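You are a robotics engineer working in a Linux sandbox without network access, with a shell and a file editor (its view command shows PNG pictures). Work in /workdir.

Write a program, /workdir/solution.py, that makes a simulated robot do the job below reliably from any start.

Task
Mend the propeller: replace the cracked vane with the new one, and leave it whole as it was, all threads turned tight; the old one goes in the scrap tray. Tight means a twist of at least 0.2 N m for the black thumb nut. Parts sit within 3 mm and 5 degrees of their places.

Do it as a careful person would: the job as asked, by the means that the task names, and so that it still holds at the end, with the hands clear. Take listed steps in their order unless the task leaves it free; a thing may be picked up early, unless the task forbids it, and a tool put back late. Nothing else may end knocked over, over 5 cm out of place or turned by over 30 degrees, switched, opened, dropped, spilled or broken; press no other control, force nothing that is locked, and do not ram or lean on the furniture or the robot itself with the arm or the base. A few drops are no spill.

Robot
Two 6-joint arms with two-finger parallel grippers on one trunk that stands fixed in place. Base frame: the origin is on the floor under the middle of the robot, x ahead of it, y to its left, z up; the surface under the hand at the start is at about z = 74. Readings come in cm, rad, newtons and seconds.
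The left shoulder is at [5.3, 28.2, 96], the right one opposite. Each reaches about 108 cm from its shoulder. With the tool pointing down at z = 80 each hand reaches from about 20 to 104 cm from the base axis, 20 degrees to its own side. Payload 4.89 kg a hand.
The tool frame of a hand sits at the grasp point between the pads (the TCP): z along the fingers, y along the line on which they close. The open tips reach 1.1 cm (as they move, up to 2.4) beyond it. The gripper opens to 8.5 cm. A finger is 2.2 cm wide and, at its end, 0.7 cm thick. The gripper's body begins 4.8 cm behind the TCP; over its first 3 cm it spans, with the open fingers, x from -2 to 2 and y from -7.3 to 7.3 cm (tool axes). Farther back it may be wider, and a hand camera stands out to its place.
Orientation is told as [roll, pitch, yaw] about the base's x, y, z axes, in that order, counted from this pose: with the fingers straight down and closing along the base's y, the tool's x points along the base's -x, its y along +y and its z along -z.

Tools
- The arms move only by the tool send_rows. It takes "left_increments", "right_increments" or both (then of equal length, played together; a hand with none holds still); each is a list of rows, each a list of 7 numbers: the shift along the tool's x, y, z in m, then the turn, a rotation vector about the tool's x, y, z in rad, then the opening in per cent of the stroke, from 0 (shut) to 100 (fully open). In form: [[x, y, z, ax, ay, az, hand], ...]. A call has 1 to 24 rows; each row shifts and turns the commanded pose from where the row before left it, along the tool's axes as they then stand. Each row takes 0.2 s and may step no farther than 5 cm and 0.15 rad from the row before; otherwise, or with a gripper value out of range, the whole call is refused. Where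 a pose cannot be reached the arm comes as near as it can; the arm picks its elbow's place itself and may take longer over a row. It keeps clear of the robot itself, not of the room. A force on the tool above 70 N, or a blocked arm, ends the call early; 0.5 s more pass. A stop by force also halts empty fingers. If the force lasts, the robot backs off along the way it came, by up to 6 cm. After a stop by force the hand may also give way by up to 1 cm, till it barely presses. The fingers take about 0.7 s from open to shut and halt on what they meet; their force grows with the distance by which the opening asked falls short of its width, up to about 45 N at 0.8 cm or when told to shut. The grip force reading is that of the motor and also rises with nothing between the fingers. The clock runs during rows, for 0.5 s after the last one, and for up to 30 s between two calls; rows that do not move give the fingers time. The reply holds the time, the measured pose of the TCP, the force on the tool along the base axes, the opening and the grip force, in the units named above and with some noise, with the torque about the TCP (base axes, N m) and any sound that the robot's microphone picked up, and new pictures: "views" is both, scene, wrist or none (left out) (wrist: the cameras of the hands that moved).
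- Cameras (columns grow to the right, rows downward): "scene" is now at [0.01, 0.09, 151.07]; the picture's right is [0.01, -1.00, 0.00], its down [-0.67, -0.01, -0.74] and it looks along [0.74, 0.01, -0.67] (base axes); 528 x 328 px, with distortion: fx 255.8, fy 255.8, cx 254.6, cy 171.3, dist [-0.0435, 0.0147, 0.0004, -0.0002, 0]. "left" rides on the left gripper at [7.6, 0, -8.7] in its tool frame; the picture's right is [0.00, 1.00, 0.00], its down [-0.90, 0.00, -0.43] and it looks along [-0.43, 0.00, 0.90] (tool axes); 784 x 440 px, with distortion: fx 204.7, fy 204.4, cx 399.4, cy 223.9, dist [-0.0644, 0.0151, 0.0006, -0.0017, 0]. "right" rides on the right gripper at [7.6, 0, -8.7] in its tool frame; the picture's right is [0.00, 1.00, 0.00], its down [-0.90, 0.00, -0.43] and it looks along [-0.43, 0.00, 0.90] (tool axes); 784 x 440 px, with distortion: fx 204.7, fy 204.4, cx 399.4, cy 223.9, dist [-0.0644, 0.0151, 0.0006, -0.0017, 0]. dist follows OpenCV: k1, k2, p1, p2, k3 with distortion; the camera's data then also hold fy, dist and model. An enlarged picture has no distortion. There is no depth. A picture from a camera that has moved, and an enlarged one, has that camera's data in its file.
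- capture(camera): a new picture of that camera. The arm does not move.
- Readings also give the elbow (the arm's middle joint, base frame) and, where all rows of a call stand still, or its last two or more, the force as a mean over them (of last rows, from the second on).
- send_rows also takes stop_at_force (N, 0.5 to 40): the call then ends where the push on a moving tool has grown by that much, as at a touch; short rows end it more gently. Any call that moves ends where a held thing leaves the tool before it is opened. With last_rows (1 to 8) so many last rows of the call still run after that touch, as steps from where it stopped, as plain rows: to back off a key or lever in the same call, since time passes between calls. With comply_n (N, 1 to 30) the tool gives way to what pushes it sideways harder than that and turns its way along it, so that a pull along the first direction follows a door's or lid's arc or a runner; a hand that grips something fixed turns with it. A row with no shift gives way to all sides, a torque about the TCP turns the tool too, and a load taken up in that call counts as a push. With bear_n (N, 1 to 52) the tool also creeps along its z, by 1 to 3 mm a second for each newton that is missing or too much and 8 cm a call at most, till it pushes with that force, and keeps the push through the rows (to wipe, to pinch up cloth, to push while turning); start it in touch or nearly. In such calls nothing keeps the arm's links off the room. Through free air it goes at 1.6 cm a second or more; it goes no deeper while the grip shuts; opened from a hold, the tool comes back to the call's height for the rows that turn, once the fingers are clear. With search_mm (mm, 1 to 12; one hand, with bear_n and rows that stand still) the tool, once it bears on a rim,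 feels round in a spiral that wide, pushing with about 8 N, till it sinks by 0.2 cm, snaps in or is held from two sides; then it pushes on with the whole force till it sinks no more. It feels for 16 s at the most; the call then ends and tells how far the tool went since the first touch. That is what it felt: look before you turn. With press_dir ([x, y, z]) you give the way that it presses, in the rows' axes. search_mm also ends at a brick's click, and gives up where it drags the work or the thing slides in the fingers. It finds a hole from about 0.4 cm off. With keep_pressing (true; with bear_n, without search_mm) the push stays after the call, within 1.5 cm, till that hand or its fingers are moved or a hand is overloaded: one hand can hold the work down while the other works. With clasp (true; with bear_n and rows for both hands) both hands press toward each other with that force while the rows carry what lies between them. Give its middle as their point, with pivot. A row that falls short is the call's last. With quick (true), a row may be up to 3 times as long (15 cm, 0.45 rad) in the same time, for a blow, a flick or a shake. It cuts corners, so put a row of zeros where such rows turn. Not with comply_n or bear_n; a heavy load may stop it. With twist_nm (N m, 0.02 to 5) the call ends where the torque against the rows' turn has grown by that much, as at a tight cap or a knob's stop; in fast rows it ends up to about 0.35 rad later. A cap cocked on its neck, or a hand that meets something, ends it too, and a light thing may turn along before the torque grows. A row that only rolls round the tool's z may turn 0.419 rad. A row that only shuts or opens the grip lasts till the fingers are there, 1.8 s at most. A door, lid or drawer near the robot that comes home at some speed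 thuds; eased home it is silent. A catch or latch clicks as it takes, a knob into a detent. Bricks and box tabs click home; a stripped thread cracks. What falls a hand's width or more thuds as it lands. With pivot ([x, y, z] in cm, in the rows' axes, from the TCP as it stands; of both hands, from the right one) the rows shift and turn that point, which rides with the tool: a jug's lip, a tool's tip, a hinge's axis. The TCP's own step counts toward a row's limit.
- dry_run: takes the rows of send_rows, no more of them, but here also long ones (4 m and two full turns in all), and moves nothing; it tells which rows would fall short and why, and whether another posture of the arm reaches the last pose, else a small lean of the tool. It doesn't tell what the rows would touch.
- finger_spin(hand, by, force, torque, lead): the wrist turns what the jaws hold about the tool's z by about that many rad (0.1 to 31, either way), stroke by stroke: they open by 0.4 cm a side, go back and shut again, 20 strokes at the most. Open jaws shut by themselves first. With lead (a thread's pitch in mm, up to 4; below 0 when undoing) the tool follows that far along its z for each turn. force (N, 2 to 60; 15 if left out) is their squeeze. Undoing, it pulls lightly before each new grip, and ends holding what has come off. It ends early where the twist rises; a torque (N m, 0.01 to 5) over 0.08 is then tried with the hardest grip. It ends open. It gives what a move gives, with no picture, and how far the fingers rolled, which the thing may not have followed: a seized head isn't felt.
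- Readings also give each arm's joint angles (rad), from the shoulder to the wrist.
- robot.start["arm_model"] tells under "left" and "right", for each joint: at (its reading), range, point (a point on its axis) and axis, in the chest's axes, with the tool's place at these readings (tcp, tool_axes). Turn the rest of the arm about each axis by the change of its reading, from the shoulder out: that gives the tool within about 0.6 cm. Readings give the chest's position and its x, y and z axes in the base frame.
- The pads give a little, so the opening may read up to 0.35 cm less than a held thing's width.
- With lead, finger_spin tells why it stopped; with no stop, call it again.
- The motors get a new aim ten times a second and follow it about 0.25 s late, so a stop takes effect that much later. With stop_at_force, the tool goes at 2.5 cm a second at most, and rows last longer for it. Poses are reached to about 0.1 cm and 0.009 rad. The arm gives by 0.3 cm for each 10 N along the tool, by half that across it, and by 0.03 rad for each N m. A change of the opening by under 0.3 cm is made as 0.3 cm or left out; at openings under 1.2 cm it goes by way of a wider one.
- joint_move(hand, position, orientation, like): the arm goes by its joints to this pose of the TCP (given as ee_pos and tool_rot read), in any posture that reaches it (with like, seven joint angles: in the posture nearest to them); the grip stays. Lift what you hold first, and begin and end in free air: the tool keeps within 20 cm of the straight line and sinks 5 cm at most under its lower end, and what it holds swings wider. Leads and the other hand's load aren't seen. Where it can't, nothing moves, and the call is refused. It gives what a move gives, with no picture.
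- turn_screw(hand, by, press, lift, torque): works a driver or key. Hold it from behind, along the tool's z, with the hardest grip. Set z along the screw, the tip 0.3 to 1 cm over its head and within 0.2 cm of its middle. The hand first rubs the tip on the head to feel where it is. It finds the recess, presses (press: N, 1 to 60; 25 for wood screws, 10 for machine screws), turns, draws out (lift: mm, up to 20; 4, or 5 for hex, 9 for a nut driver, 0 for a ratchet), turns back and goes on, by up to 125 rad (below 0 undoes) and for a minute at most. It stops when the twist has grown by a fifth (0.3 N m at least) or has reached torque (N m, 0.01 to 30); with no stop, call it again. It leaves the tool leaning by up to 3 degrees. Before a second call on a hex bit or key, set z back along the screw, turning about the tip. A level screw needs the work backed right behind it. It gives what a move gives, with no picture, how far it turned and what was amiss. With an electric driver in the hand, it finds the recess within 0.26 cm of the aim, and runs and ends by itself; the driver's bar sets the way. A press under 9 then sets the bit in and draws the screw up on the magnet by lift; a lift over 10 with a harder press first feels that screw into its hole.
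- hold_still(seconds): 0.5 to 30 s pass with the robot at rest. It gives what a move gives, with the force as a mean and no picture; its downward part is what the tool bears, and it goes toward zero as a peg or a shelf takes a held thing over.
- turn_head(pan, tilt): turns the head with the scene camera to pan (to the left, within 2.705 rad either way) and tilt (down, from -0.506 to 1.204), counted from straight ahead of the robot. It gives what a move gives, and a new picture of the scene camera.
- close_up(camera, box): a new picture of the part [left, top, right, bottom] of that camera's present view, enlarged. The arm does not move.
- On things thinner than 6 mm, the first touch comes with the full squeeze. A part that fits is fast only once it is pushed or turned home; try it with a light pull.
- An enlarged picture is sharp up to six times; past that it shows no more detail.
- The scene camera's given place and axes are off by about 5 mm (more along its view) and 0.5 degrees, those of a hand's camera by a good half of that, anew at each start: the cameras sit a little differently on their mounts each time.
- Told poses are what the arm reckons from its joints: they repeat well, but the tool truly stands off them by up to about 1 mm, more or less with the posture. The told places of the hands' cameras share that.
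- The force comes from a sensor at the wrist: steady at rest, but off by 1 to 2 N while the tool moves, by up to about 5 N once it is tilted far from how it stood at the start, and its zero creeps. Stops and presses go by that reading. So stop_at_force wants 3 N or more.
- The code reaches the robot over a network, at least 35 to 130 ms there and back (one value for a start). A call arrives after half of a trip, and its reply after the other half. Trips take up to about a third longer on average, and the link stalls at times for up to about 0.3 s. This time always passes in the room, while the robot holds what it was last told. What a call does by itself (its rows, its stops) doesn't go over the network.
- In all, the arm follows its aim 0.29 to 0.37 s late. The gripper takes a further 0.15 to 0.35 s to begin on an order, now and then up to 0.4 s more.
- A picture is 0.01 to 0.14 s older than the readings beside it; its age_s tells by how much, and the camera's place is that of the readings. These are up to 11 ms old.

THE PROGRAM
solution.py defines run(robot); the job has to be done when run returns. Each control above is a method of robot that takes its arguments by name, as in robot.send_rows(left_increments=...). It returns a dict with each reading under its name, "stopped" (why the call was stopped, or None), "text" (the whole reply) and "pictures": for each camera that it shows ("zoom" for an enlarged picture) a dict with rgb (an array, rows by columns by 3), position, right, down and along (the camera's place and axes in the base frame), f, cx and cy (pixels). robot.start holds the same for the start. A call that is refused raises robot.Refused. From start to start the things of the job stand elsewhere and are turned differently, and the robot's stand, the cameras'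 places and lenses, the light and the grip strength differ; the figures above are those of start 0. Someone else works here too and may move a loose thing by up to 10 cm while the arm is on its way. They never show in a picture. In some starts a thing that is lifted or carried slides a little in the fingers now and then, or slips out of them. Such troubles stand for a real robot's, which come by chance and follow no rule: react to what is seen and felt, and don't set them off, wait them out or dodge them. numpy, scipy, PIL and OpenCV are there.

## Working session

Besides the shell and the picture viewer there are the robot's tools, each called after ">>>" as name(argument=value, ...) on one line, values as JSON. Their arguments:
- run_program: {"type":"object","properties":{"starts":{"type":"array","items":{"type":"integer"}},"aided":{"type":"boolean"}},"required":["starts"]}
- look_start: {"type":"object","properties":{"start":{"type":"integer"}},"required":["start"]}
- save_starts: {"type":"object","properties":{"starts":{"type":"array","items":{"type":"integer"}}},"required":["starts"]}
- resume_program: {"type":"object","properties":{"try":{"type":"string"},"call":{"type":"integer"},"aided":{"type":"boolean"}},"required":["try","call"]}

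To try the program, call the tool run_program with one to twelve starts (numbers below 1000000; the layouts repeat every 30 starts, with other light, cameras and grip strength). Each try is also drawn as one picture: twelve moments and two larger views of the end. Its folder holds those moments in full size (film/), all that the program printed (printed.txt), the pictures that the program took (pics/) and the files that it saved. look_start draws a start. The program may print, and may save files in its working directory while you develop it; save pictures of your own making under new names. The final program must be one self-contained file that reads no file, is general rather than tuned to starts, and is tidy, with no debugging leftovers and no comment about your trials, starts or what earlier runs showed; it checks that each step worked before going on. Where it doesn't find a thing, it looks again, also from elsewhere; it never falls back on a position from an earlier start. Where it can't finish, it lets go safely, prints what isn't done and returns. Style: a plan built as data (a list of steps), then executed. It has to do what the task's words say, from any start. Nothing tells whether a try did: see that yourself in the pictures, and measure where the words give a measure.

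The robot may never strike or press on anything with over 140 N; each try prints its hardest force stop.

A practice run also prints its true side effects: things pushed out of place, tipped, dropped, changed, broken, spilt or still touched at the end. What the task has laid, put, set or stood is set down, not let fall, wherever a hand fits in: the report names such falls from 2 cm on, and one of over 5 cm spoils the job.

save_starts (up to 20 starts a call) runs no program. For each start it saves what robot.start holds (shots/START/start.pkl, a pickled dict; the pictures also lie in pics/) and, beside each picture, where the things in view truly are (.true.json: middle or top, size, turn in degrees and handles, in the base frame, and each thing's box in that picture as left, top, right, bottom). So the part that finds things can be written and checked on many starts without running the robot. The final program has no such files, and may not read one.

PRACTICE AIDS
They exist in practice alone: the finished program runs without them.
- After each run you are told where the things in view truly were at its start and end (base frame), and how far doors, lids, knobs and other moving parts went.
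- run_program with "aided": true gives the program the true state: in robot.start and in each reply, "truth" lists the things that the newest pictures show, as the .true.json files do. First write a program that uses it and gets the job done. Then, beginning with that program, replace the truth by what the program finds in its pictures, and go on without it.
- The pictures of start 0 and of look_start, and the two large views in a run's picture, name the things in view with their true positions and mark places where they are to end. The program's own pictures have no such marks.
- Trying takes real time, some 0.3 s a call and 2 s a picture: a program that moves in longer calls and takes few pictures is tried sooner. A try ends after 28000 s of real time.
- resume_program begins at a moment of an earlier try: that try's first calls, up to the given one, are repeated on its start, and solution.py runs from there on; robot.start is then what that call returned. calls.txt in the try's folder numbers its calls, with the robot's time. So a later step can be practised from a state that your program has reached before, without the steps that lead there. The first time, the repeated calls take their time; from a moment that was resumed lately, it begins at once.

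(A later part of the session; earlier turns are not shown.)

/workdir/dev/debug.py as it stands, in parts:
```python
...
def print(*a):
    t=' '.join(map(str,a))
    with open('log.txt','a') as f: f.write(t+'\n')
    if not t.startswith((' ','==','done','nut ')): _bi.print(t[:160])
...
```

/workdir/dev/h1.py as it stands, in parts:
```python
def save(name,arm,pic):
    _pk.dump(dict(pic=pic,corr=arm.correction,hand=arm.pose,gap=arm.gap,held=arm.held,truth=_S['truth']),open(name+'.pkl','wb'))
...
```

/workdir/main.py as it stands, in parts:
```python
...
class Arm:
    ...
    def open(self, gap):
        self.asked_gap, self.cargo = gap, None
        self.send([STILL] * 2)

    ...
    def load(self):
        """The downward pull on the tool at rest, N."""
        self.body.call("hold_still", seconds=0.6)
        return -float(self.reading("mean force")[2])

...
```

```bash
cd /workdir && sed -n 110,268p src/a_base.py; sed -n 105,158p src/d_things.py
```

```text
def tool(point, yaw, lean=0.0):
    """A tool pose.  The camera lies behind the fingers as seen along yaw; lean tips the wrist forward."""
    return pose(*point, yaw=yaw, pitch=lean) @ FINGERS_DOWN


def tool_yaw(frame):
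    return math.atan2(-frame[0, 1], frame[1, 1])


def levelled(held):
    """The tool's attitude that brings a held thing as near to upright as a hand may lean over the bench."""
    up = (FINGERS_DOWN @ held)[:3, 2]
    lean = np.clip(math.atan2(-up[0], up[2]), *LEAN_LIMITS)
    side = np.clip(math.asin(np.clip(up[1], -1, 1)), -SIDE_LIMIT, SIDE_LIMIT)
    return pose(roll=side) @ pose(pitch=lean) @ FINGERS_DOWN


def finger_length(gap):
    return float(np.interp(gap, [0, 1.2, 2.4, 4, 7, FULL_GAP], [2.44, 2.48, 2.44, 2.28, 1.63, 1.16]))


# ---------------------------------------------------------------------- shapes

# A part is a convex body.  Its ink names the picture channel in which its outline shows;
# it is hidden by the parts of its own layer and above.
Part = namedtuple("Part", "points ink layer")


def ring(radius, z, count=40):
    angles = np.linspace(0, 2 * math.pi, count, endpoint=False)
    return np.c_[radius * np.cos(angles), radius * np.sin(angles), np.full(count, z)]


def box(xs, ys, zs):
    return np.array([[x, y, z] for x in xs for y in ys for z in zs], float)


def grown(points, margin):
    outward = points - points.mean(0)
    return points + margin * outward / np.linalg.norm(outward, axis=1, keepdims=True)


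def cylinder(radius, bottom, top):
    return np.r_[ring(radius, bottom), ring(radius, top)]


def surface(bodies, spacing):
    """Points spread over the faces of convex bodies."""
    points = []
    for body in bodies:
        for a, b, c in body[ConvexHull(body, qhull_options="QJ").simplices]:
            count = math.ceil(1.5 * max(map(np.linalg.norm, (b - a, c - a, c - b))) / spacing)
            i, j = np.triu_indices(count + 1)
            points.append(a + np.outer(i / count, b - a) + np.outer(1 - j / count, c - a))
    points = np.concatenate(points)
    return points[np.unique(np.round(points / spacing), axis=0, return_index=True)[1]]


def half_spaces(body):
    return np.unique(ConvexHull(body, qhull_options="QJ").equations.round(3), axis=0)


def outside(points, faces):
    """About how far the points lie outside a convex body, given as half spaces; negative inside it."""
    return (points @ faces[:, :3].T + faces[:, 3]).max(-1)


def buried(points, solids):
    """Whether much of a body, given as points along the last axis but one, would lie inside the solids."""
    core = 0.6 * points + 0.4 * points.mean(-2, keepdims=True)
    return np.any([outside(core, faces) < 0 for faces in solids], 0).mean(-1) > 0.2


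def moved(parts, frame):
    return [part._replace(points=apply(frame, part.points)) for part in parts]


def blade_point(along, across):
    """A point of the blade's upper face; along runs from 0 to 1 and across from -1 to 1."""
    u = 3.82 + along * (8.0 + 0.65 * (1 - across ** 2))
    return [u, across * (1.8 + 1.09 * along), 0.9 + 0.05 * along + 1.07 * across]


def vane_parts(sunk=0.0):
    """The origin is under the back of the root and x runs to the tip; sunk is the root's hidden depth."""
    top, half = ROOT_HEIGHT, NECK_WIDTH / 2
    root = [[u, side * width, z] for u, width in ((0, 1.0), (2.0, half)) for side in (-1, 1) for z in (sunk, top)]
    face = np.array([blade_point(a, b) for a in (0, 1) for b in np.linspace(-1, 1, 7)])
    return [Part(np.array(root), "yellow", 2),
            Part(box((1.8, 2.9), (-half, half), (sunk, top)), "yellow", 2),
            Part(box((2.8, 4.14), (-half, half), (0, top)), "yellow", 2),
            Part(np.r_[face, face - 0.18 * UP], "blade", 1)]


def plate_parts(holes):
    """The origin is under the middle and x runs to the first hole."""
    parts = [Part(ring(HUB_RADIUS, PLATE_THICK - 0.1), "grey", 3),
             Part(cylinder(1.5, PLATE_THICK, BOSS_TOP), None, 4),
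             Part(ring(0.695, BOSS_TOP), "black", 5)]
    if holes:
        parts += [Part(apply(stud_pose(k), ring(0.345, PLATE_THICK, 16)), "hole", 4) for k in range(3)]
    return parts


def nut_parts():
    head = np.r_[ring(1.23, 1.33), ring(1.23, NUT_HEIGHT - 0.07), ring(1.16, NUT_HEIGHT)]
    return [Part(head, "black", 6), Part(cylinder(NUT_FOOT / 2, 0, 1.4), "black", 6),
            Part(ring(0.33, NUT_HEIGHT, 16), "bore", 7)]


def tray_parts():
    return [Part(box((-0.5, 0.5), (-0.5, 0.5), (0, 1)) * [TRAY_LENGTH, TRAY_WIDTH, TRAY_RIM], "red", 0)]


SAGGING = pose(x=2.4, z=0.78) @ pose(pitch=0.058, roll=-0.055) @ pose(x=-2.4, z=-0.75)
LYING = pose(z=0.6, pitch=0.105, roll=-0.37)
PINCH_LEAN = 0.4


def pinch(vane, above=0.0):
    """The tool pose that takes a vane by the top of its neck, the camera straight over the root."""
    return vane @ tool([3.35, 0, 1.0 + above], 0, PINCH_LEAN) @ pose(x=1.1, z=-2.47)


def slot_pose(k, loose=False):
    """Where vane k sits in the hub, whose x runs along the vane that is to be changed; a loose vane sags."""
    return pose(yaw=k * SIXTH) @ pose(x=ROOT_CIRCLE, z=ROOT_FLOOR) @ (SAGGING if loose else np.eye(4))


def stud_pose(k, z=0.0):
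    return pose(yaw=2 * k * SIXTH) @ pose(x=STUD_CIRCLE, z=z)


def hand_bodies(gap):
    """Convex bodies that cover a gripper, in its tool frame."""
    tip, half = finger_length(gap), gap / 2
    bodies = [box((-2.3, 2.3), (-4.2, 4.2), (-7.5, -4.9))]
    for side in (-1, 1):
        inner = side * (half - 0.04)
        bodies += [box((-1.14, 1.14), (inner, side * (half + 0.8)), (tip + 0.04, tip - 4)),
                   box((-0.9, 0.9), (inner, side * (half + 1.4)), (tip - 0.6, tip - 5)),
                   np.r_[box((-2, 2), (inner, side * (half + 3.0)), (tip - 3.9,)),
                         box((-2, 2), (side * 0.5, side * 7.6), (-6.5,))]]
    return bodies


@functools.lru_cache
def hand_solids(gap):
    return [(body, half_spaces(body)) for body in hand_bodies(gap)]


def clearance(frame, gap, obstacles):
    """The least room between a gripper at this pose and the bench or the obstacles' points."""
    local = apply(inverse(frame), obstacles[np.linalg.norm(obstacles - place(frame), axis=1) < 11])
    room = 1.0
    for body, faces in hand_solids(gap):
        room = min(room, outside(local, faces).min(initial=1.0), apply(frame, body)[:, 2].min() - BENCH)
    return room
    """Its x runs along the vane that is to be changed."""

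    name, radius, middle = "propeller", 7.5, (0, 0, HUB_TOP)
    yaws = np.radians(np.arange(0, 60, 4))

    def __init__(self):
        super().__init__()
        self.vanes, self.plate_on, self.clamped = set(range(6)), True, True
        self.first_stud, self.dragged = SIXTH / 2, False
        self.nut_rise = {k: 0.0 for k in range(3)}

    def seat(self):
        return pose(z=PLATE_SEAT + (0 if self.clamped else 0.07), yaw=self.first_stud)

    def stud(self, k, z=0.0):
        return pose(yaw=self.first_stud) @ stud_pose(k, z)

    def stud_place(self, k):
        return place(self.pose @ self.stud(k))

    def parts(self):
        parts = [part for k in self.vanes
                 for part in moved(vane_parts(1.5), slot_pose(k, not self.clamped))]
        if self.plate_on:
            parts += moved(plate_parts(holes=False), self.seat())
        else:
            parts.append(Part(ring(HUB_RADIUS, HUB_TOP - 0.15), "grey", 0))
        for k in range(3):
            if k not in self.nut_rise:
                parts += moved([Part(cylinder(STUD_WIDTH / 2, HUB_TOP, STUD_TOP), None, 6)], self.stud(k))
            else:
                parts += moved(nut_parts(), self.stud(k, NUT_SEAT + self.nut_rise[k]))
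        return parts

    def bodies(self):
        hub = cylinder(HUB_RADIUS, 0, PLATE_SEAT + PLATE_THICK if self.plate_on else HUB_TOP)
        return super().bodies() + [(apply(self.pose, hub), "grey")]

    def peaks(self):
        """What stands up from the hub: (place, radius, top)."""
        return [(self.centre, BOSS_WIDTH / 2, BENCH + PLATE_SEAT + BOSS_TOP)] + [
            (self.stud_place(k), NUT_WIDTH / 2, BENCH + NUT_SEAT + NUT_HEIGHT + self.nut_rise[k])
            if k in self.nut_rise else (self.stud_place(k), 0.35, BENCH + STUD_TOP) for k in range(3)]

    def patches(self):
        blade = vane_parts()[-1].points
        return [(apply(slot_pose(k), blade), "yellow") for k in range(6)] + [(ring(HUB_RADIUS, 0), "grey")]

    def spotted(self, frame):
        sixths = 0 if self.pose is None else round(wrap(heading(self.pose) - heading(frame)) / SIXTH)
        self.pose = frame @ pose(yaw=sixths * SIXTH)


class Plate(Loose):
```

```bash
cd /workdir && sed -n 130,166p src/e_job.py; sed -n 295,314p src/e_job.py; sed -n 476,584p src/e_job.py;  sed -n 712,758p src/e_job.py; sed -n 940,1074p src/e_job.py
```

```text
        if self.steadied is None:
            self.retire(self.body.other(arm))

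    def crack_shares(self, arm):
        shares = [None] * 6
        for side in (0, -10, 10):
            if None in shares:
                arm.move(self.overview(arm, self.propeller.centre, side))
            for k in range(6):
                if shares[k] is None:
                    vane = self.propeller.pose @ slot_pose(k)
                    shares[k] = crack_share(arm.look(apply(vane, [8, 0, 1]), 6), vane)
        if None in shares:
            raise Trouble("not every blade could be seen")
        return np.array(shares)

    def study_propeller(self):
        """Tell which way the nuts stand and which vane is cracked."""
        arm, propeller = self.worker, self.propeller
        self.make_way(arm)
        arm.move(self.overview(arm, propeller.centre))
        view, trials = arm.look(propeller.centre, 11), []
        for propeller.first_stud in (SIXTH / 2, -SIXTH / 2):
            result = fit([view], propeller.parts(), propeller.pose, LEVEL, (1.2, 0.6, 0.3))
            trials.append((result.share, propeller.first_stud, result.pose))
        share, propeller.first_stud, frame = max(trials, key=lambda trial: trial[0])
        if share < 0.6:
            self.search(arm, propeller)
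            raise Trouble("the propeller does not look as expected")
        propeller.pose = frame
        shares = self.crack_shares(arm)
        cracked = int(shares.argmax())
        if shares[cracked] < max(0.004, 3 * np.sort(shares)[-2]):
            raise Trouble("no single vane stands out as cracked")
        propeller.pose = self.home = frame @ pose(yaw=cracked * SIXTH)
        propeller.first_stud -= cracked * SIXTH

        return surface(near + [box((0, 1), (0, 1), (0, 1))], 0.25)

    def views_round(self, arm, point, radius):
        """Slanting views of a point from three sides, not the same ones each time."""
        views, sweep = [], math.copysign((1.9, 1.6, 2.3)[self.rounds % 3], wrap(arm.yaw - arm.azimuth(point)))
        self.rounds += 1
        arm.lift(HOVER + 2)
        for turn in (sweep, 0, -sweep):
            frame = tool([point[0], point[1], BENCH + 2], arm.azimuth(point) + turn, -0.2) @ pose(z=-9)
            arm.move(arm.drawn_in(frame), gap=FULL_GAP)
            views.append(arm.look(point, radius))
        return views

    def check_propeller(self, arm):
        """Measure the propeller from here, also if it has been shifted; if it is hidden, its last pose stands."""
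        propeller, known = self.propeller, self.propeller.pose
        if not self.sight(arm, propeller) and self.spot(propeller, [arm.view()], propeller.centre, 25):
            frame = propeller.refine(arm.look(propeller.centre, PROPELLER_RADIUS))
            propeller.pose = known if frame is None else frame


    # ................................................................ steadying

    def radial_turn(self, k):
        """The turn of the working hand over stud k at which the fingers close along the plate's rim."""
        stud = self.propeller.stud_place(k)
        return wrap(2 * (bearing(self.propeller.centre, stud) - self.worker.azimuth(stud))) / 2

    def drag(self, shift, turn=0.0):
        """Slide the propeller over the bench by the stud, or its nut, that goes ahead."""
        arm, propeller = self.worker, self.propeller
        self.unsteady()
        studs = [k for k in NUTS if arm.reaches(*(arm.upright(propeller.stud_place(k) + way, HOVER + 1.0)
                                                  for way in (0, shift)))]
        if not studs:
            raise Trouble("the propeller is out of reach")
        k = max(studs, key=lambda k: propeller.stud_place(k) @ shift)
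        arm.lift(HOVER + 2)
        self.over_stud(k, self.radial_turn(k))
        rise = propeller.nut_rise.get(k)
        top = STUD_TOP if rise is None else NUT_SEAT + rise + NUT_HEIGHT
        hold = arm.upright(propeller.stud_place(k), BENCH + top + NUT_GRIP - NUT_HEIGHT, self.radial_turn(k))
        if arm.feel(hold, force=6, step=0.4):
            raise Trouble(f"a finger came down on something at stud {k + 1}")
        arm.grip(STUD_WIDTH if rise is None else NUT_WIDTH, slack=0.4)
        self.slide_hub(pose(*shift) @ propeller.pose @ pose(yaw=0.0 if rise is None else turn))
        arm.open(NUT_GAP)
        arm.lift(HOVER)
        self.over_stud(k, self.radial_turn(k))

    def draw_nearer(self):
        """Slide the propeller toward the working arm if a nut lies at the end of its reach."""
        arm, propeller = self.worker, self.propeller
        for _ in range(4):
            studs = [propeller.stud_place(k) for k in NUTS]
            if all(arm.reaches(arm.upright(stud, HOVER + 1.0)) for stud in studs):
                return
            pull = max(apart(arm.shoulder, stud) for stud in studs) - 89.8
            shift = pull * pose(yaw=bearing(propeller.centre, arm.shoulder))[:3, 0]
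            self.drag(shift)
            self.home = pose(*shift) @ self.home
        raise Trouble("the far nut stays out of reach")

    def bring_home(self):
        """Slide the propeller back if the work has shifted it."""
        for _ in range(4):
            shift = place(self.home) - place(self.propeller.pose)
            turn = wrap(heading(self.home) - heading(self.propeller.pose))
            if np.linalg.norm(shift) < 1.3 and (abs(turn) < 0.25 or len(self.propeller.nut_rise) < 3):
                return
            self.drag(shift, turn)
        raise Trouble("the propeller could not be slid back")

    def steady(self):
        """Put the helping hand's fingers astride a blade, so that the propeller cannot spin."""
        arm, propeller = self.helper, self.propeller
        self.unsteady()
        choices = []
        for k in range(6):
            line = propeller.pose @ pose(yaw=k * SIXTH)
            height = finger_length(BLADE_GAP) * math.cos(STEADY_LEAN) - 1.1 * math.sin(STEADY_LEAN)
            hold = tool(apply(line, [13.3, 0, height]), heading(line) + math.pi, STEADY_LEAN)
            turn = wrap(heading(line) - bearing(propeller.centre, arm.shoulder))
            cost = abs(turn + math.copysign(0.2, arm.shoulder[1])) + 0.5 * (k == 0)
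            under = apply(line, [[13.3, -4, 0], [13.3, 4, 0], [24, 0, 0], [27, 0, 0]])
            cost += 1.0 * (self.tray.distance(under).min() < 3.5)
            cost += 0.5 * any(apart(nut.centre, point) < 4 for nut in self.loose_nuts.values() for point in under)
            if abs(turn) < 1.4 and arm.reaches(hold, raised(hold, 7)):
                choices.append((cost, line, hold))
        if not choices:
            raise Trouble("the helping hand reaches no blade")
        _, line, hold = min(choices, key=lambda choice: choice[0])
        arm.move(raised(hold, 9), raised(hold, 4.5), gap=BLADE_GAP)
        arm.settle(raised(hold, 4.5), 0.12)
        arm.feel(raised(hold, -0.3), step=0.2)
        self.steadied = line
        if arm.pose[2, 3] > hold[2, 3] + 0.4:
            self.unsteady()
            self.over_stud(0, 0.0)
            raise Trouble("the helping hand did not get astride the blade")

    def near_helper(self, points):
        """Whether the working hand would, at these places, meet or cross the arm that holds a blade."""
        if self.steadied is None:
            return False
        line = apply(inverse(self.steadied), points)
        across = (points[..., 1] - self.steadied[1, 3]) * np.sign(self.helper.shoulder[1])
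        return (np.hypot(np.minimum(line[..., 0] - 13, 0), line[..., 1]) < 21) | (across > 0)

    def unsteady(self):
        if self.steadied is not None:
            worker, hub = self.worker, self.propeller.centre
            if self.near_helper(place(worker.pose)) and apart(place(worker.pose), hub) > 8:
                self.carry(worker, worker.drawn_in(worker.upright(hub, HOVER + 1)))
            self.helper.lift(BENCH + 11, step=1.0)
            self.steadied = None
            self.retire(self.helper)

    def keep_steady(self):
        """Renew the helping hand's hold if the propeller is no longer in it."""
        if self.steadied is not None:
            blades = [apply(self.propeller.pose @ pose(yaw=k * SIXTH), [13.3, 0, 0]) for k in range(6)]
            if min(apart(blade, apply(self.steadied, [13.3, 0, 0])) for blade in blades) < 2.0:
                return False
        self.steady()
        return True

    # ..................................................................... nuts

        del self.loose_nuts[k]
        propeller.nut_rise[k] = THREAD_LENGTH

    def run_down_nut(self, k):
        """Spin nut k down until it meets the plate."""
        propeller = self.propeller
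        for _ in range(3):
            self.take_hold_of_nut(k, STROKE / 2)
            for _ in range(math.ceil(propeller.nut_rise[k] / STROKE_RISE) + 2):
                stopped = self.stroke(1, -STROKE_RISE, twist_nm=0.12)
                propeller.nut_rise[k] = max(0.0, propeller.nut_rise[k] - STROKE_RISE)
                if stopped:
                    break
                self.wind_back(k, 1)
            self.worker.open(NUT_GAP)
            self.worker.lift(HOVER)
            propeller.clamped = True
            self.sight(self.worker, propeller)
            rise = self.measure_nut(k)
            if stopped and rise is not None and rise < 0.2:
                return
        raise Trouble(f"nut {k + 1} does not run down to the plate")

    def tighten_nut(self, k):
        """Turn nut k in small steps until the wrist feels the twist that is wanted."""
        arm = self.worker
        self.take_hold_of_nut(k, 2.4)
        zero = []
        for _ in range(3):
            self.body.call("hold_still", seconds=0.5)
            zero.append(arm.reading("ft_torque")[2])
        arm.grip(NUT_WIDTH)
        twists = [0.0]
        while arm.room_to_roll(1) > 0.4:
            arm.roll(0.3 if twists[-1] < 0.17 and len(twists) > 1 else 0.14, 0.0, pace=0.07)
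            twists.append(float(arm.reading("ft_torque")[2] - np.mean(zero)))
            slipping = len(twists) > 8 and np.median(twists[-8:]) > LEAST_TIGHT
            if min(twists[-2:]) > TIGHT - 0.04 and twists[-1] > TIGHT or slipping:
                break
        arm.open(NUT_GAP)
        arm.lift(HOVER)
        if np.median(twists[-3:]) < LEAST_TIGHT and min(twists[-2:]) < LEAST_TIGHT:
            raise Trouble(f"nut {k + 1} is not tight yet")
        print(f"nut {k + 1} took {max(twists):.2f} N m")

    # .................................................................... plate

        self.scrapped, vane.astray = True, False

    def fit_new_vane(self):
        arm, propeller, vane = self.body.right, self.propeller, self.new_vane
        if 0 in propeller.vanes:
            return
        self.make_way(arm)
        arm.lift(HOVER + 2)
        arm.move(raised(pinch(vane.pose), 8))
        self.pick_vane(arm, vane)

        def over(z):
            return arm.carrying(at_height(propeller.pose @ slot_pose(0) @ pose(x=0.09), z))

        self.approach(arm, propeller, lambda: over(OVER_STUDS + 0.4))
        self.gauge_vane(arm)
        for _ in range(3):
            self.approach(arm, propeller, lambda: over(BENCH + HUB_TOP + 0.6))
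            self.gauge_vane(arm)
            arm.settle(over(BENCH + HUB_TOP + 0.3), 0.04)
            arm.feel(over(BENCH + ROOT_FLOOR - 0.05), force=3.0, step=0.08)
            if arm.wiggle_down(over(BENCH + ROOT_FLOOR + 0.25)[2, 3]):
                break
        else:
            raise Trouble("the root did not go into its slot")
        arm.open(NECK_GAP)
        arm.move(raised(arm.pose, 3.5), step=1.0)
        vane.pose, vane.socketed = propeller.pose @ slot_pose(0, loose=True), True
        seated = apply(vane.pose, [1, 0, ROOT_HEIGHT])
        if not self.sight(arm, vane) or np.linalg.norm(apply(vane.pose, [1, 0, ROOT_HEIGHT]) - seated) > 0.35:
            vane.socketed = False
            raise Trouble("the new vane does not sit in its slot")
        propeller.vanes.add(0)
        vane.astray = False
        arm.lift(HOVER + 2)

    # ................................................................... ending

    def inspect(self):
        arm, propeller = self.worker, self.propeller
        self.approach(arm, propeller, lambda: arm.upright(propeller.centre, HOVER), FULL_GAP)
        if self.crack_shares(arm).max() > 0.004:
            raise Trouble("a blade still shows a crack")

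    def clear_hands(self):
        self.steadied = None
        for arm in self.arms:
            arm.lift(HOVER + 3, step=1.0)
        for arm in self.arms:
            self.retire(arm)

    def let_go(self):
        """Set down whatever is held, then open the hands and raise them."""
        for arm in self.arms:
            if arm is self.helper and self.steadied is not None:
                continue
            if arm.cargo:
                try:
                    self.park(arm)
                except Trouble as trouble:
                    print(f"setting down: {trouble}")
            if arm.cargo:
                arm.feel(at_height(arm.pose, BENCH + 2.5), step=0.25)
                arm.cargo.dropped(arm.cargo_pose)
            if arm.asked_gap == 0:
                arm.open(arm.gap + 1.0)
            arm.lift(HOVER, step=1.0)

    def recover(self):
        self.upset = True
        self.let_go()
        self.gather()
        far_off = self.home is not None and apart(place(self.home), self.propeller.centre) > 12
        if far_off or self.propeller.dragged:
            self.bring_home()
            self.propeller.dragged = False
        if self.worker is not None and self.worker.correction is not None:
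            self.draw_nearer()


# ------------------------------------------------------------------------ plan

Step = namedtuple("Step", "title action arguments", defaults=[()])
PLAN = [
    Step("find the propeller, the new vane and the tray", Job.survey),
    Step("find the cracked vane", Job.study_propeller),
    Step("check the helping hand's camera", Job.calibrate, ("helper",)),
    Step("check the working hand's camera", Job.calibrate, ("worker",)),
    Step("bring the nuts within reach", Job.draw_nearer),
    *[Step(f"take off nut {k + 1}", Job.take_off_nut, (k,)) for k in NUTS],
    Step("release the propeller", Job.unsteady),
    Step("take off the clamp plate", Job.take_off_plate),
    Step("put the cracked vane in the scrap tray", Job.scrap_old_vane),
    Step("fit the new vane", Job.fit_new_vane),
    Step("put the clamp plate back", Job.put_on_plate),
    *[step for k in NUTS for step in (Step(f"put nut {k + 1} on its stud", Job.put_on_nut, (k,)),
                                      Step(f"run nut {k + 1} down", Job.run_down_nut, (k,)))],
    Step("bring the propeller back to its place", Job.bring_home),
    *[Step(f"tighten nut {k + 1}", Job.tighten_nut, (k,)) for k in NUTS],
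    *[Step(f"check that nut {k + 1} is still tight", Job.tighten_nut, (k,)) for k in NUTS],
    Step("release the propeller", Job.unsteady),
    Step("look the propeller over", Job.inspect),
    Step("take the hands clear", Job.clear_hands),
]
GIVING_UP = [Step("let go", Job.let_go), Step("take the hands clear", Job.clear_hands)]
RETRIES = 7


def attempt(job, step):
    try:
        step.action(job, *step.arguments)
    except Trouble as trouble:
        print(f"{step.title}: {trouble}")
    except (ValueError, StopIteration, QhullError, cv2.error) as error:
        print(f"{step.title}: a measurement made no sense ({error!r})")
    else:
        return True
    return False


def carry_out(job, step):
    """Do a step; where it goes wrong, put things in order and try again."""
    recovery = Step(step.title, Job.recover)
    return attempt(job, step) or any(attempt(job, recovery) and attempt(job, step) for _ in range(RETRIES))


def run(robot):
    job = Job(robot)
    for index, step in enumerate(PLAN):
        if not carry_out(job, step):
            for last in GIVING_UP:
                attempt(job, last)
            print("Not done: " + "; ".join(left.title for left in PLAN[index:]))
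            return
        print(f"done: {step.title}")
```

```bash
cd /workdir && cat src/b_vision.py
```

```text
# ---------------------------------------------------------------------- vision

class View:
    """A picture, its camera, and the bodies that stand in its way."""

    def __init__(self, picture, correction=None, screens=()):
        self.rgb = picture["rgb"].astype(np.float32)
        self.told = np.eye(4)
        self.told[:3] = np.column_stack([picture[key] for key in ("right", "down", "along", "position")])
        self.camera = self.told if correction is None else self.told @ correction
        self.reaches = (1.2, 0.7, 0.4) if correction is None else (0.8, 0.4, 0.2, 0.12)
        self.focal = np.array([picture["f"], picture.get("fy", picture["f"])])
        self.centre = np.array([picture["cx"], picture["cy"]])
        self.distortion = picture.get("dist")
        self.clear = np.ones(self.rgb.shape[:2], np.uint8)
        self.inks = {}
        self.screen(screens)

    def screen(self, bodies):
        """Leave out the parts of the picture that these convex bodies cover."""
        for body in bodies:
            if apply(inverse(self.camera), body)[:, 2].min() > 1:
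                fill(self.clear, self.project(body), 0)

    def project(self, points, camera=None):
        local = apply(inverse(self.camera if camera is None else camera), points)
        flat = local[..., :2] / np.maximum(local[..., 2:], 0.3)
        if self.distortion is not None:
            k1, k2, p1, p2, k3 = self.distortion
            x, y = np.clip(flat[..., 0], -4, 4), np.clip(flat[..., 1], -4, 4)
            r2 = x * x + y * y
            gain = 1 + r2 * (k1 + r2 * (k2 + r2 * k3))
            flat = np.stack([x * gain + 2 * p1 * x * y + p2 * (r2 + 2 * x * x),
                             y * gain + 2 * p2 * x * y + p1 * (r2 + 2 * y * y)], -1)
        return self.centre + self.focal * flat

    def scale(self, points):
        """Pixels per cm at these points."""
        return self.focal[0] / np.maximum(apply(inverse(self.camera), points)[..., 2], 0.3)

    def sharpness(self, points):
        """A measure of how well the picture shows these points; 0 where it does not."""
        pixels = self.project(np.atleast_2d(points))
        clear = self.sample(self.clear.astype(np.float32), pixels.reshape(-1, *pixels.shape[-2:])) > 0.99
        slant = 1 + np.sum(((pixels - self.centre) / self.focal) ** 2, -1)
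        return np.squeeze(clear * self.scale(points) / slant)

    def ink(self, name):
        """A channel that is about 1 higher inside a part of that ink than outside it."""
        if name not in self.inks:
            red, green, blue = cv2.split(self.rgb)
            if name in ("yellow", "blade"):
                channel = (red - blue) / 130
            elif name == "grey":
                channel = np.log(red + 25) * 1.3
            elif name == "bore":
                channel = -np.log(red + green + blue + 25) * 1.5
            elif name == "red":
                channel = np.log((red + 10) / (green + 10)) * 0.6
            elif name == "black":
                most, least = self.rgb.max(2) + 12, self.rgb.min(2) + 12
                channel = 1.5 * least / most - 0.9 * np.log(most)
            else:
                channel = -np.log(red + green + blue + 45)
            self.inks[name] = channel
        return self.inks[name]

    def sample(self, image, pixels):
        pixels = np.clip(pixels, -1e4, 1e4).astype(np.float32)
        return cv2.remap(image, pixels[..., 0], pixels[..., 1], cv2.INTER_LINEAR)


def fill(image, pixels, value):
    hull = cv2.convexHull(np.round(np.clip(pixels, -8000, 8000) * 8).astype(np.int32))
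    cv2.fillConvexPoly(image, hull, value, shift=3)


def closed(mask, size):
    """The mask with its gaps of less than size cells filled."""
    padded = np.pad(mask.astype(np.uint8), size)
    return cv2.morphologyEx(padded, cv2.MORPH_CLOSE, np.ones((size, size), np.uint8))[size:-size, size:-size] > 0


def colours(rgb):
    red, green, blue = np.moveaxis(rgb + 8.0, -1, 0)
    warm, cool = np.log(red / green), np.log(blue / green)
    glare = (green > 215) & (warm > 0) & (cool < -0.12)
    bench = (warm < -0.2) & (cool < -0.04)
    dark, neutral = 72, -0.2
    if bench.any():
        dark, neutral = 1.2 * np.percentile(green[bench], 75), 0.55 * np.median(warm[bench])
    return {"green": bench,
            "green or blue": warm < -0.2,
            "yellow": (warm > -0.05) & (warm < 0.6) & (cool < -0.5) & (red > 60) | glare,
            "red": (warm > 0.7) & (red > 45),
            "grey": (abs(warm) < 0.2) & (abs(cool) < 0.35) & (green > 55),
            "black": (warm > neutral) & (warm < 0.45) & (cool > -0.45) & (np.maximum(red, blue) < dark)}


class Plan:
    """Pictures laid onto a level plane: a map of colours, with rows along x and columns along y."""

    def __init__(self, views, centre, half, z, scale):
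        self.scale, self.z = scale, z
        half = np.broadcast_to(half, 2)
        self.corner = np.array(centre[:2]) - half
        rows, columns = np.indices((2 * half * scale).astype(int) + 1)
        self.points = np.dstack([self.corner[0] + rows / scale, self.corner[1] + columns / scale,
                                 np.full(rows.shape, z)])
        self.seen = np.zeros(rows.shape, bool)
        rgb = np.zeros(rows.shape + (3,), np.float32)
        sharpest = np.zeros(rows.shape)
        for view in views:
            pixels, sharpness = view.project(self.points), view.sharpness(self.points)
            better = sharpness > sharpest
            blur = max(0.5, 0.4 * float(view.scale([*centre[:2], z])) / scale)
            rgb[better] = view.sample(cv2.GaussianBlur(view.rgb, (0, 0), min(blur, 6)), pixels)[better]
            sharpest[better] = sharpness[better]
            self.seen |= better
        self.rgb = rgb
        self.colour = {name: mask & self.seen for name, mask in colours(rgb).items()}

    def hide(self, mask):
        self.seen &= ~mask
        self.colour = {name: found & self.seen for name, found in self.colour.items()}

    def match(self, patches, yaws, allowed, ground, fringe):
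        """The best (score, pose) for patches [(points, colour)] with the ground's colour beyond their fringe."""
        size = int((max(np.hypot(*points[:, :2].T).max() for points, _ in patches) + fringe + 2) * self.scale)
        best = (-1.0, None)

        def count(mask, canvas):
            return cv2.filter2D(mask.astype(np.float32), -1, canvas.astype(np.float32),
                                borderType=cv2.BORDER_CONSTANT)

        for yaw in yaws:
            stencil = {}
            for points, colour in patches:
                canvas = stencil.setdefault(colour, np.zeros((2 * size + 1,) * 2, np.uint8))
                fill(canvas, size + apply(pose(yaw=yaw), points)[:, 1::-1] * self.scale, 1)
            body = np.max(list(stencil.values()), 0)
            distance = cv2.distanceTransform(1 - body, cv2.DIST_L2, 5) / self.scale
            border = (distance > fringe) & (distance < fringe + 1.4)
            inside = sum(count(self.colour[name], canvas) for name, canvas in stencil.items())
            inside /= count(self.seen, body) + 0.2 * body.sum()
            around = count(self.colour[ground], border) / (count(self.seen, border) + 0.2 * border.sum())
            score = cv2.GaussianBlur(1.44 * inside * around, (0, 0), 0.1 + 0.6 * fringe * self.scale)
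            score[~allowed] = -1
            cell = np.unravel_index(score.argmax(), score.shape)
            if score[cell] > best[0]:
                best = (float(score[cell]), pose(*self.points[cell][:2], BENCH, yaw))
        return best

    def at(self, layer, points):
        """The values of one of the map's layers at these points; those of its border beyond it."""
        cells = np.round((points[..., :2] - self.corner) * self.scale).clip(0, np.array(layer.shape) - 1).astype(int)
        return layer[cells[..., 0], cells[..., 1]]

    def distance(self, point):
        return np.hypot(self.points[..., 0] - point[0], self.points[..., 1] - point[1])

    def within(self, point, distance):
        return self.distance(point) <= distance

    def depth(self, mask):
        """How far each place lies inside the mask."""
        return distance_transform_edt(np.pad(mask, 1))[1:-1, 1:-1] / self.scale


def outline(view, parts, frame):
    """Visible outline points of the parts: (ink, points in the parts' frame, outward normals in the picture)."""
    shapes = [view.project(apply(frame, part.points)) for part in parts]
    height, width = view.clear.shape
    polygons = [cv2.convexHull(shape.astype(np.float32), returnPoints=False)[:, 0] for shape in shapes]
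    for index, part in enumerate(parts):
        if part.ink is None:
            continue
        first, second = polygons[index], np.roll(polygons[index], -1)
        sides = shapes[index][second] - shapes[index][first]
        lengths = np.linalg.norm(sides, axis=1) + 1e-9
        run = np.r_[0, np.cumsum(lengths)]
        scale = float(view.scale(apply(frame, part.points.mean(0))))
        stations = np.linspace(0, run[-1], int(np.clip(run[-1] / max(3, 0.15 * scale), 12, 70)), endpoint=False)
        stations += 0.5 * stations[1]
        side = np.searchsorted(run, stations) - 1
        share = ((stations - run[side]) / lengths[side])[:, None]
        points = part.points[first[side]] * (1 - share) + part.points[second[side]] * share
        pixels = view.project(apply(frame, points))
        normals = (sides / lengths[:, None])[side] @ [[0, -1], [1, 0]]
        normals *= np.sign(np.sum(normals * (pixels - shapes[index].mean(0)), 1))[:, None]
        mask = view.clear.copy()
        for other, shape in zip(parts, shapes):
            if other is not part and (other.layer >= part.layer or {other.ink, part.ink} == {"yellow", "blade"}):
                fill(mask, shape, 0)
        keep = np.all((pixels > 4) & (pixels < [width - 5, height - 5]), 1)
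        for step in (1.5, 1.5 + 0.12 * scale):
            keep &= view.sample(mask, (pixels + step * normals)[None])[0] > 0
        if keep.any():
            yield part.ink, points[keep], normals[keep]


def find_edges(view, ink, pixels, normals, reach):
    """How far along its normal each outline point's edge lies, in pixels; NaN where none shows."""
    steps = np.linspace(-1, 1, 41)
    reach = np.maximum(reach, 3.0)
    line = pixels[:, None] + (reach[:, None] * steps * 1.25)[..., None] * normals[:, None]
    across = (normals @ [[0, 1], [-1, 0]])[:, None]
    profile = np.mean([view.sample(view.ink(ink), line + k * across) for k in (-1.5, 0, 1.5)], 0)
    spacing = float(np.median(reach)) * 1.25 / 20
    width = max(1.0, 1.1 / spacing)
    drop = -gaussian_filter1d(profile, width, axis=1, order=1, mode="nearest") * width * 2.5
    peak = np.clip((drop * (1 - 0.6 * steps ** 2)).argmax(1), 1, 39)
    rows = np.arange(len(peak))
    before, here, after = drop[rows, peak - 1], drop[rows, peak], drop[rows, peak + 1]
    fraction = np.clip(0.5 * (after - before) / np.maximum(2 * here - before - after, 1e-6), -1, 1)
    offsets = (peak + fraction - 20) / 20 * reach * 1.25
    return np.where((here > 0.12) & (abs(offsets) < 1.1 * reach), offsets, np.nan)


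Fit = namedtuple("Fit", "pose share count correction")
WEIGHTS = {"blade": 0.25, "black": 1.5, "hole": 1.5, "bore": 1.5}
CAMERA_SPREAD = np.array([0.3, 0.3, 0.4, 0.006, 0.006, 0.006])


def fit(views, parts, start, spread, reaches=(0.5, 0.25, 0.12), calibrate=False):
    """Lay the parts' outline on the edges in the views.

    spread says how far each of the six freedoms may be off start, in the parts' frame (0 holds it).
    share tells how much of the visible outline was found.  calibrate also solves for the camera's mount.
    """
    spread = np.r_[spread, CAMERA_SPREAD if calibrate else np.zeros(6)]
    loose = spread > 0
    values = np.zeros(12)
    mount = inverse(views[0].told) @ views[0].camera

    def misses(free, marks):
        trial = np.zeros(12)
        trial[loose] = free
        frame, correction = start @ twist(trial[:6]), mount @ twist(trial[6:])
        return np.concatenate([np.sum((view.project(apply(frame, points), view.told @ correction) - targets)
                                      * normals, 1) / scale for view, points, normals, targets, scale in marks])

    share = count = 0
    for reach in reaches:
        frame, marks, weights, count = start @ twist(values[:6]), [], [], 0
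        for view in views:
            view.camera = view.told @ mount @ twist(values[6:])
            for ink, points, normals in outline(view, parts, frame):
                pixels, scale = view.project(apply(frame, points)), view.scale(apply(frame, points))
                slack = 0.3 if ink == "blade" else 0
                offsets = find_edges(view, ink, pixels, normals, max(reach, slack) * scale)
                found = ~np.isnan(offsets)
                count += len(found)
                marks.append((view, points[found], normals[found],
                              (pixels + offsets[:, None] * normals)[found], scale[found]))
                weights.append(np.full(found.sum(), WEIGHTS.get(ink, 1.0)))
        if sum(map(len, weights)) < 8:
            return Fit(frame, 0.0, count, mount)
        weights = np.concatenate(weights)
        noise = 0.3 * reach

        def cost(free):
            errors = misses(free, marks) * weights / noise
            softened = np.sign(errors) * np.sqrt(np.log1p(errors ** 2))
            return np.r_[softened, free / spread[loose]]

        values[loose] = least_squares(cost, values[loose], x_scale=spread[loose], max_nfev=20).x
        share = float(np.sum(abs(misses(values[loose], marks)) * np.minimum(weights, 1) < 0.6 * reach)) / count
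    return Fit(start @ twist(values[:6]), share, count, mount @ twist(values[6:]))


def novelty(view, colour, known, bench):
    """A picture that is high where the colour shows though no known body of it stands, and low where it lacks.

    known lists (points of a convex body, colour); bench is the map on which "open" marks where to look.
    """
    areas = {shade: np.zeros_like(view.clear) for shade in ("yellow", "grey", "black", "red", "blue")}
    for points, shade in known:
        if apply(inverse(view.camera), points)[:, 2].min() > 1:
            fill(areas[shade], view.project(grown(points, 0.15)), 1)
    covered, hub = np.any(list(areas.values()), 0), areas["grey"] > 0
    rgb = cv2.GaussianBlur(view.rgb, (0, 0), 1.0)
    shows = colours(rgb)[colour]
    if colour == "black" and hub.any():
        shows &= ~hub | (rgb[..., 1] < 0.6 * np.percentile(rgb[..., 1][hub], 75))
    pixels = np.dstack(np.indices(view.clear.shape)[::-1])
    rays = np.dstack([(pixels - view.centre) / view.focal, np.ones(view.clear.shape)]) @ view.camera[:3, :3].T
    ground = place(view.camera) + rays * (BENCH - view.camera[2, 3]) / np.minimum(rays[..., 2:], -0.01)
    fresh = np.where(areas[colour], 0.0 if colour == "black" else 0.3, bench.at(bench.colour["open"], ground) | covered)
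    value = np.where(shows, fresh, np.where(covered, -0.3, -1.0))
    return (value * view.clear).astype(np.float32)


def guess_poses(views, images, points, near, distance, steepest, solids):
    """Poses outside the solids at which a body's points fall on the high parts of the images: [(score, pose)]."""
    random = np.random.default_rng(0)
    middle, count = points.mean(0), 12000
    size = np.linalg.norm(points - middle, axis=1).max()
    spots = np.c_[near[:2] + random.uniform(-distance, distance, (count, 2)), random.uniform(-1, 3, count)]
    tilts = np.arccos(random.uniform(math.cos(steepest), 1, count))
    yaws = random.uniform(-math.pi, math.pi, (2, count))
    turns = Rotation.from_euler("ZYZ", np.c_[yaws[0], tilts, yaws[1]]).as_matrix()
    for step in np.geomspace(0.4 * math.sqrt(size), 0.05, 12):
        spots[:, 2] = np.clip(spots[:, 2], 0, 3.6)
        offsets = (points - middle) @ turns.transpose(0, 2, 1)
        centres = np.c_[spots[:, :2], BENCH + spots[:, 2] - offsets[..., 2].min(1)]
        blurred = [cv2.GaussianBlur(image, (0, 0), max(0.7, 0.5 * step * float(view.scale(near))))
                   for view, image in zip(views, images)]
        scores = np.mean([view.sample(image, view.project(centres[:, None] + offsets)).mean(1)
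                          for view, image in zip(views, blurred)], 0)
        scores[turns[:, 2, 2] < math.cos(steepest)] = -1
        order = np.argsort(-scores)
        kinds = np.round(np.c_[centres / size, 2.5 * turns[:, :, 2], turns[:, :2, 0]])[order]
        best = order[np.sort(np.unique(kinds, axis=0, return_index=True)[1])[:900]]
        best = best[~buried((centres[best, None] + offsets[best])[:, ::len(points) // 10], solids)]
        rivals = np.tril(np.linalg.norm(centres[best, None] - centres[best], axis=2) < 2.5, -1).sum(1)
        best = best[rivals < 10][:50]
        guesses = [(scores[k], pose(*centres[k]) @ twist(np.r_[0, 0, 0, cv2.Rodrigues(turns[k])[0][:, 0]])
                    @ pose(*-middle)) for k in best]
        parents = np.repeat(best, 60)
        noise = step * random.normal(size=(len(parents), 6)) * (np.arange(len(parents)) % 60 > 0)[:, None]
        noise *= random.uniform(0.2, 1, (len(parents), 1))
        spots, turns = spots[parents] + noise[:, :3], turned(noise[:, 3:] * 1.5 / size) @ turns[parents]
    return guesses


def crack_share(view, vane):
    """How much of the blade is covered by dark lines; None if too little of it is in sight."""
    face = np.array([[blade_point(a, b) for b in np.linspace(-0.8, 0.8, 5)] for a in np.linspace(0.1, 0.92, 5)])
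    pixels = view.project(apply(vane, cv2.resize(face, (90, 150))))
    seen = view.sample(view.clear, pixels) > 0
    if seen.mean() < 0.6:
        return None
    red = cv2.GaussianBlur(view.sample(view.rgb[..., 0], pixels), (0, 0), 0.7)
    around = cv2.morphologyEx(red, cv2.MORPH_CLOSE, np.ones((9, 9), np.uint8))
    return float(np.mean(((red < 0.68 * around) & (around > 60))[seen]))
```

```bash
cd /workdir && tail -22 runs/050_start324/calls.txt | cut -c1-200; python3 - <<'E'
import json,glob
from PIL import Image
fs=sorted(glob.glob('runs/050_start324/pics/*.png'),key=lambda f:int(f.split('/')[-1].split('_')[0]))[-9:]
W=Image.new('RGB',(1500,900))
for i,f in enumerate(fs):
    im=Image.open(f); j=json.load(open(f[:-4]+'.json')); print(f,im.size,{k:(j[k] if k in j else None) for k in ('position','f')})
    im.thumbnail((500,300)); W.paste(im,(500*(i%3),300*(i//3)))
W.save('/tmp/end324.png'); print(j.keys())
E
```

```text
528 1056.5 s send_rows
529 1057.5 s hold_still
530 1058.6 s hold_still
531 1059.6 s hold_still
532 1061.3 s send_rows
533 1062.5 s send_rows
534 1063.5 s send_rows
535 1065.4 s send_rows
536 1066.7 s send_rows
537 1069.3 s send_rows
538 1070.4 s send_rows
539 1074.7 s send_rows
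540 1078.5 s send_rows
541 1078.6 s close_up
542 1080.5 s send_rows
543 1080.5 s close_up
544 1080.6 s close_up
545 1080.7 s close_up
546 1080.7 s close_up
547 1080.8 s close_up
548 1080.8 s close_up
549 1083.9 s send_rows
runs/050_start324/pics/576_zoom.png (784, 443) {'position': [85.91, -21.69, 91.74], 'f': 495.6}
runs/050_start324/pics/577_zoom.png (784, 443) {'position': [85.91, -21.65, 91.74], 'f': 1116.2}
runs/050_start324/pics/595_zoom.png (784, 443) {'position': [73.3, -15.34, 91.71], 'f': 483.6}
runs/050_start324/pics/597_zoom.png (784, 443) {'position': [66.9, -19.23, 101.99], 'f': 808.5}
runs/050_start324/pics/598_zoom.png (784, 443) {'position': [66.9, -19.23, 101.99], 'f': 759.3}
runs/050_start324/pics/599_zoom.png (784, 443) {'position': [66.89, -19.22, 102.0], 'f': 976.7}
runs/050_start324/pics/600_zoom.png (784, 443) {'position': [66.89, -19.21, 102.0], 'f': 1216.8}
runs/050_start324/pics/601_zoom.png (784, 443) {'position': [66.9, -19.21, 102.0], 'f': 1207.2}
runs/050_start324/pics/602_zoom.png (784, 443) {'position': [66.9, -19.21, 102.0], 'f': 1086.3}
dict_keys(['position', 'right', 'down', 'along', 'f', 'cx', 'cy', 'age_s'])
```

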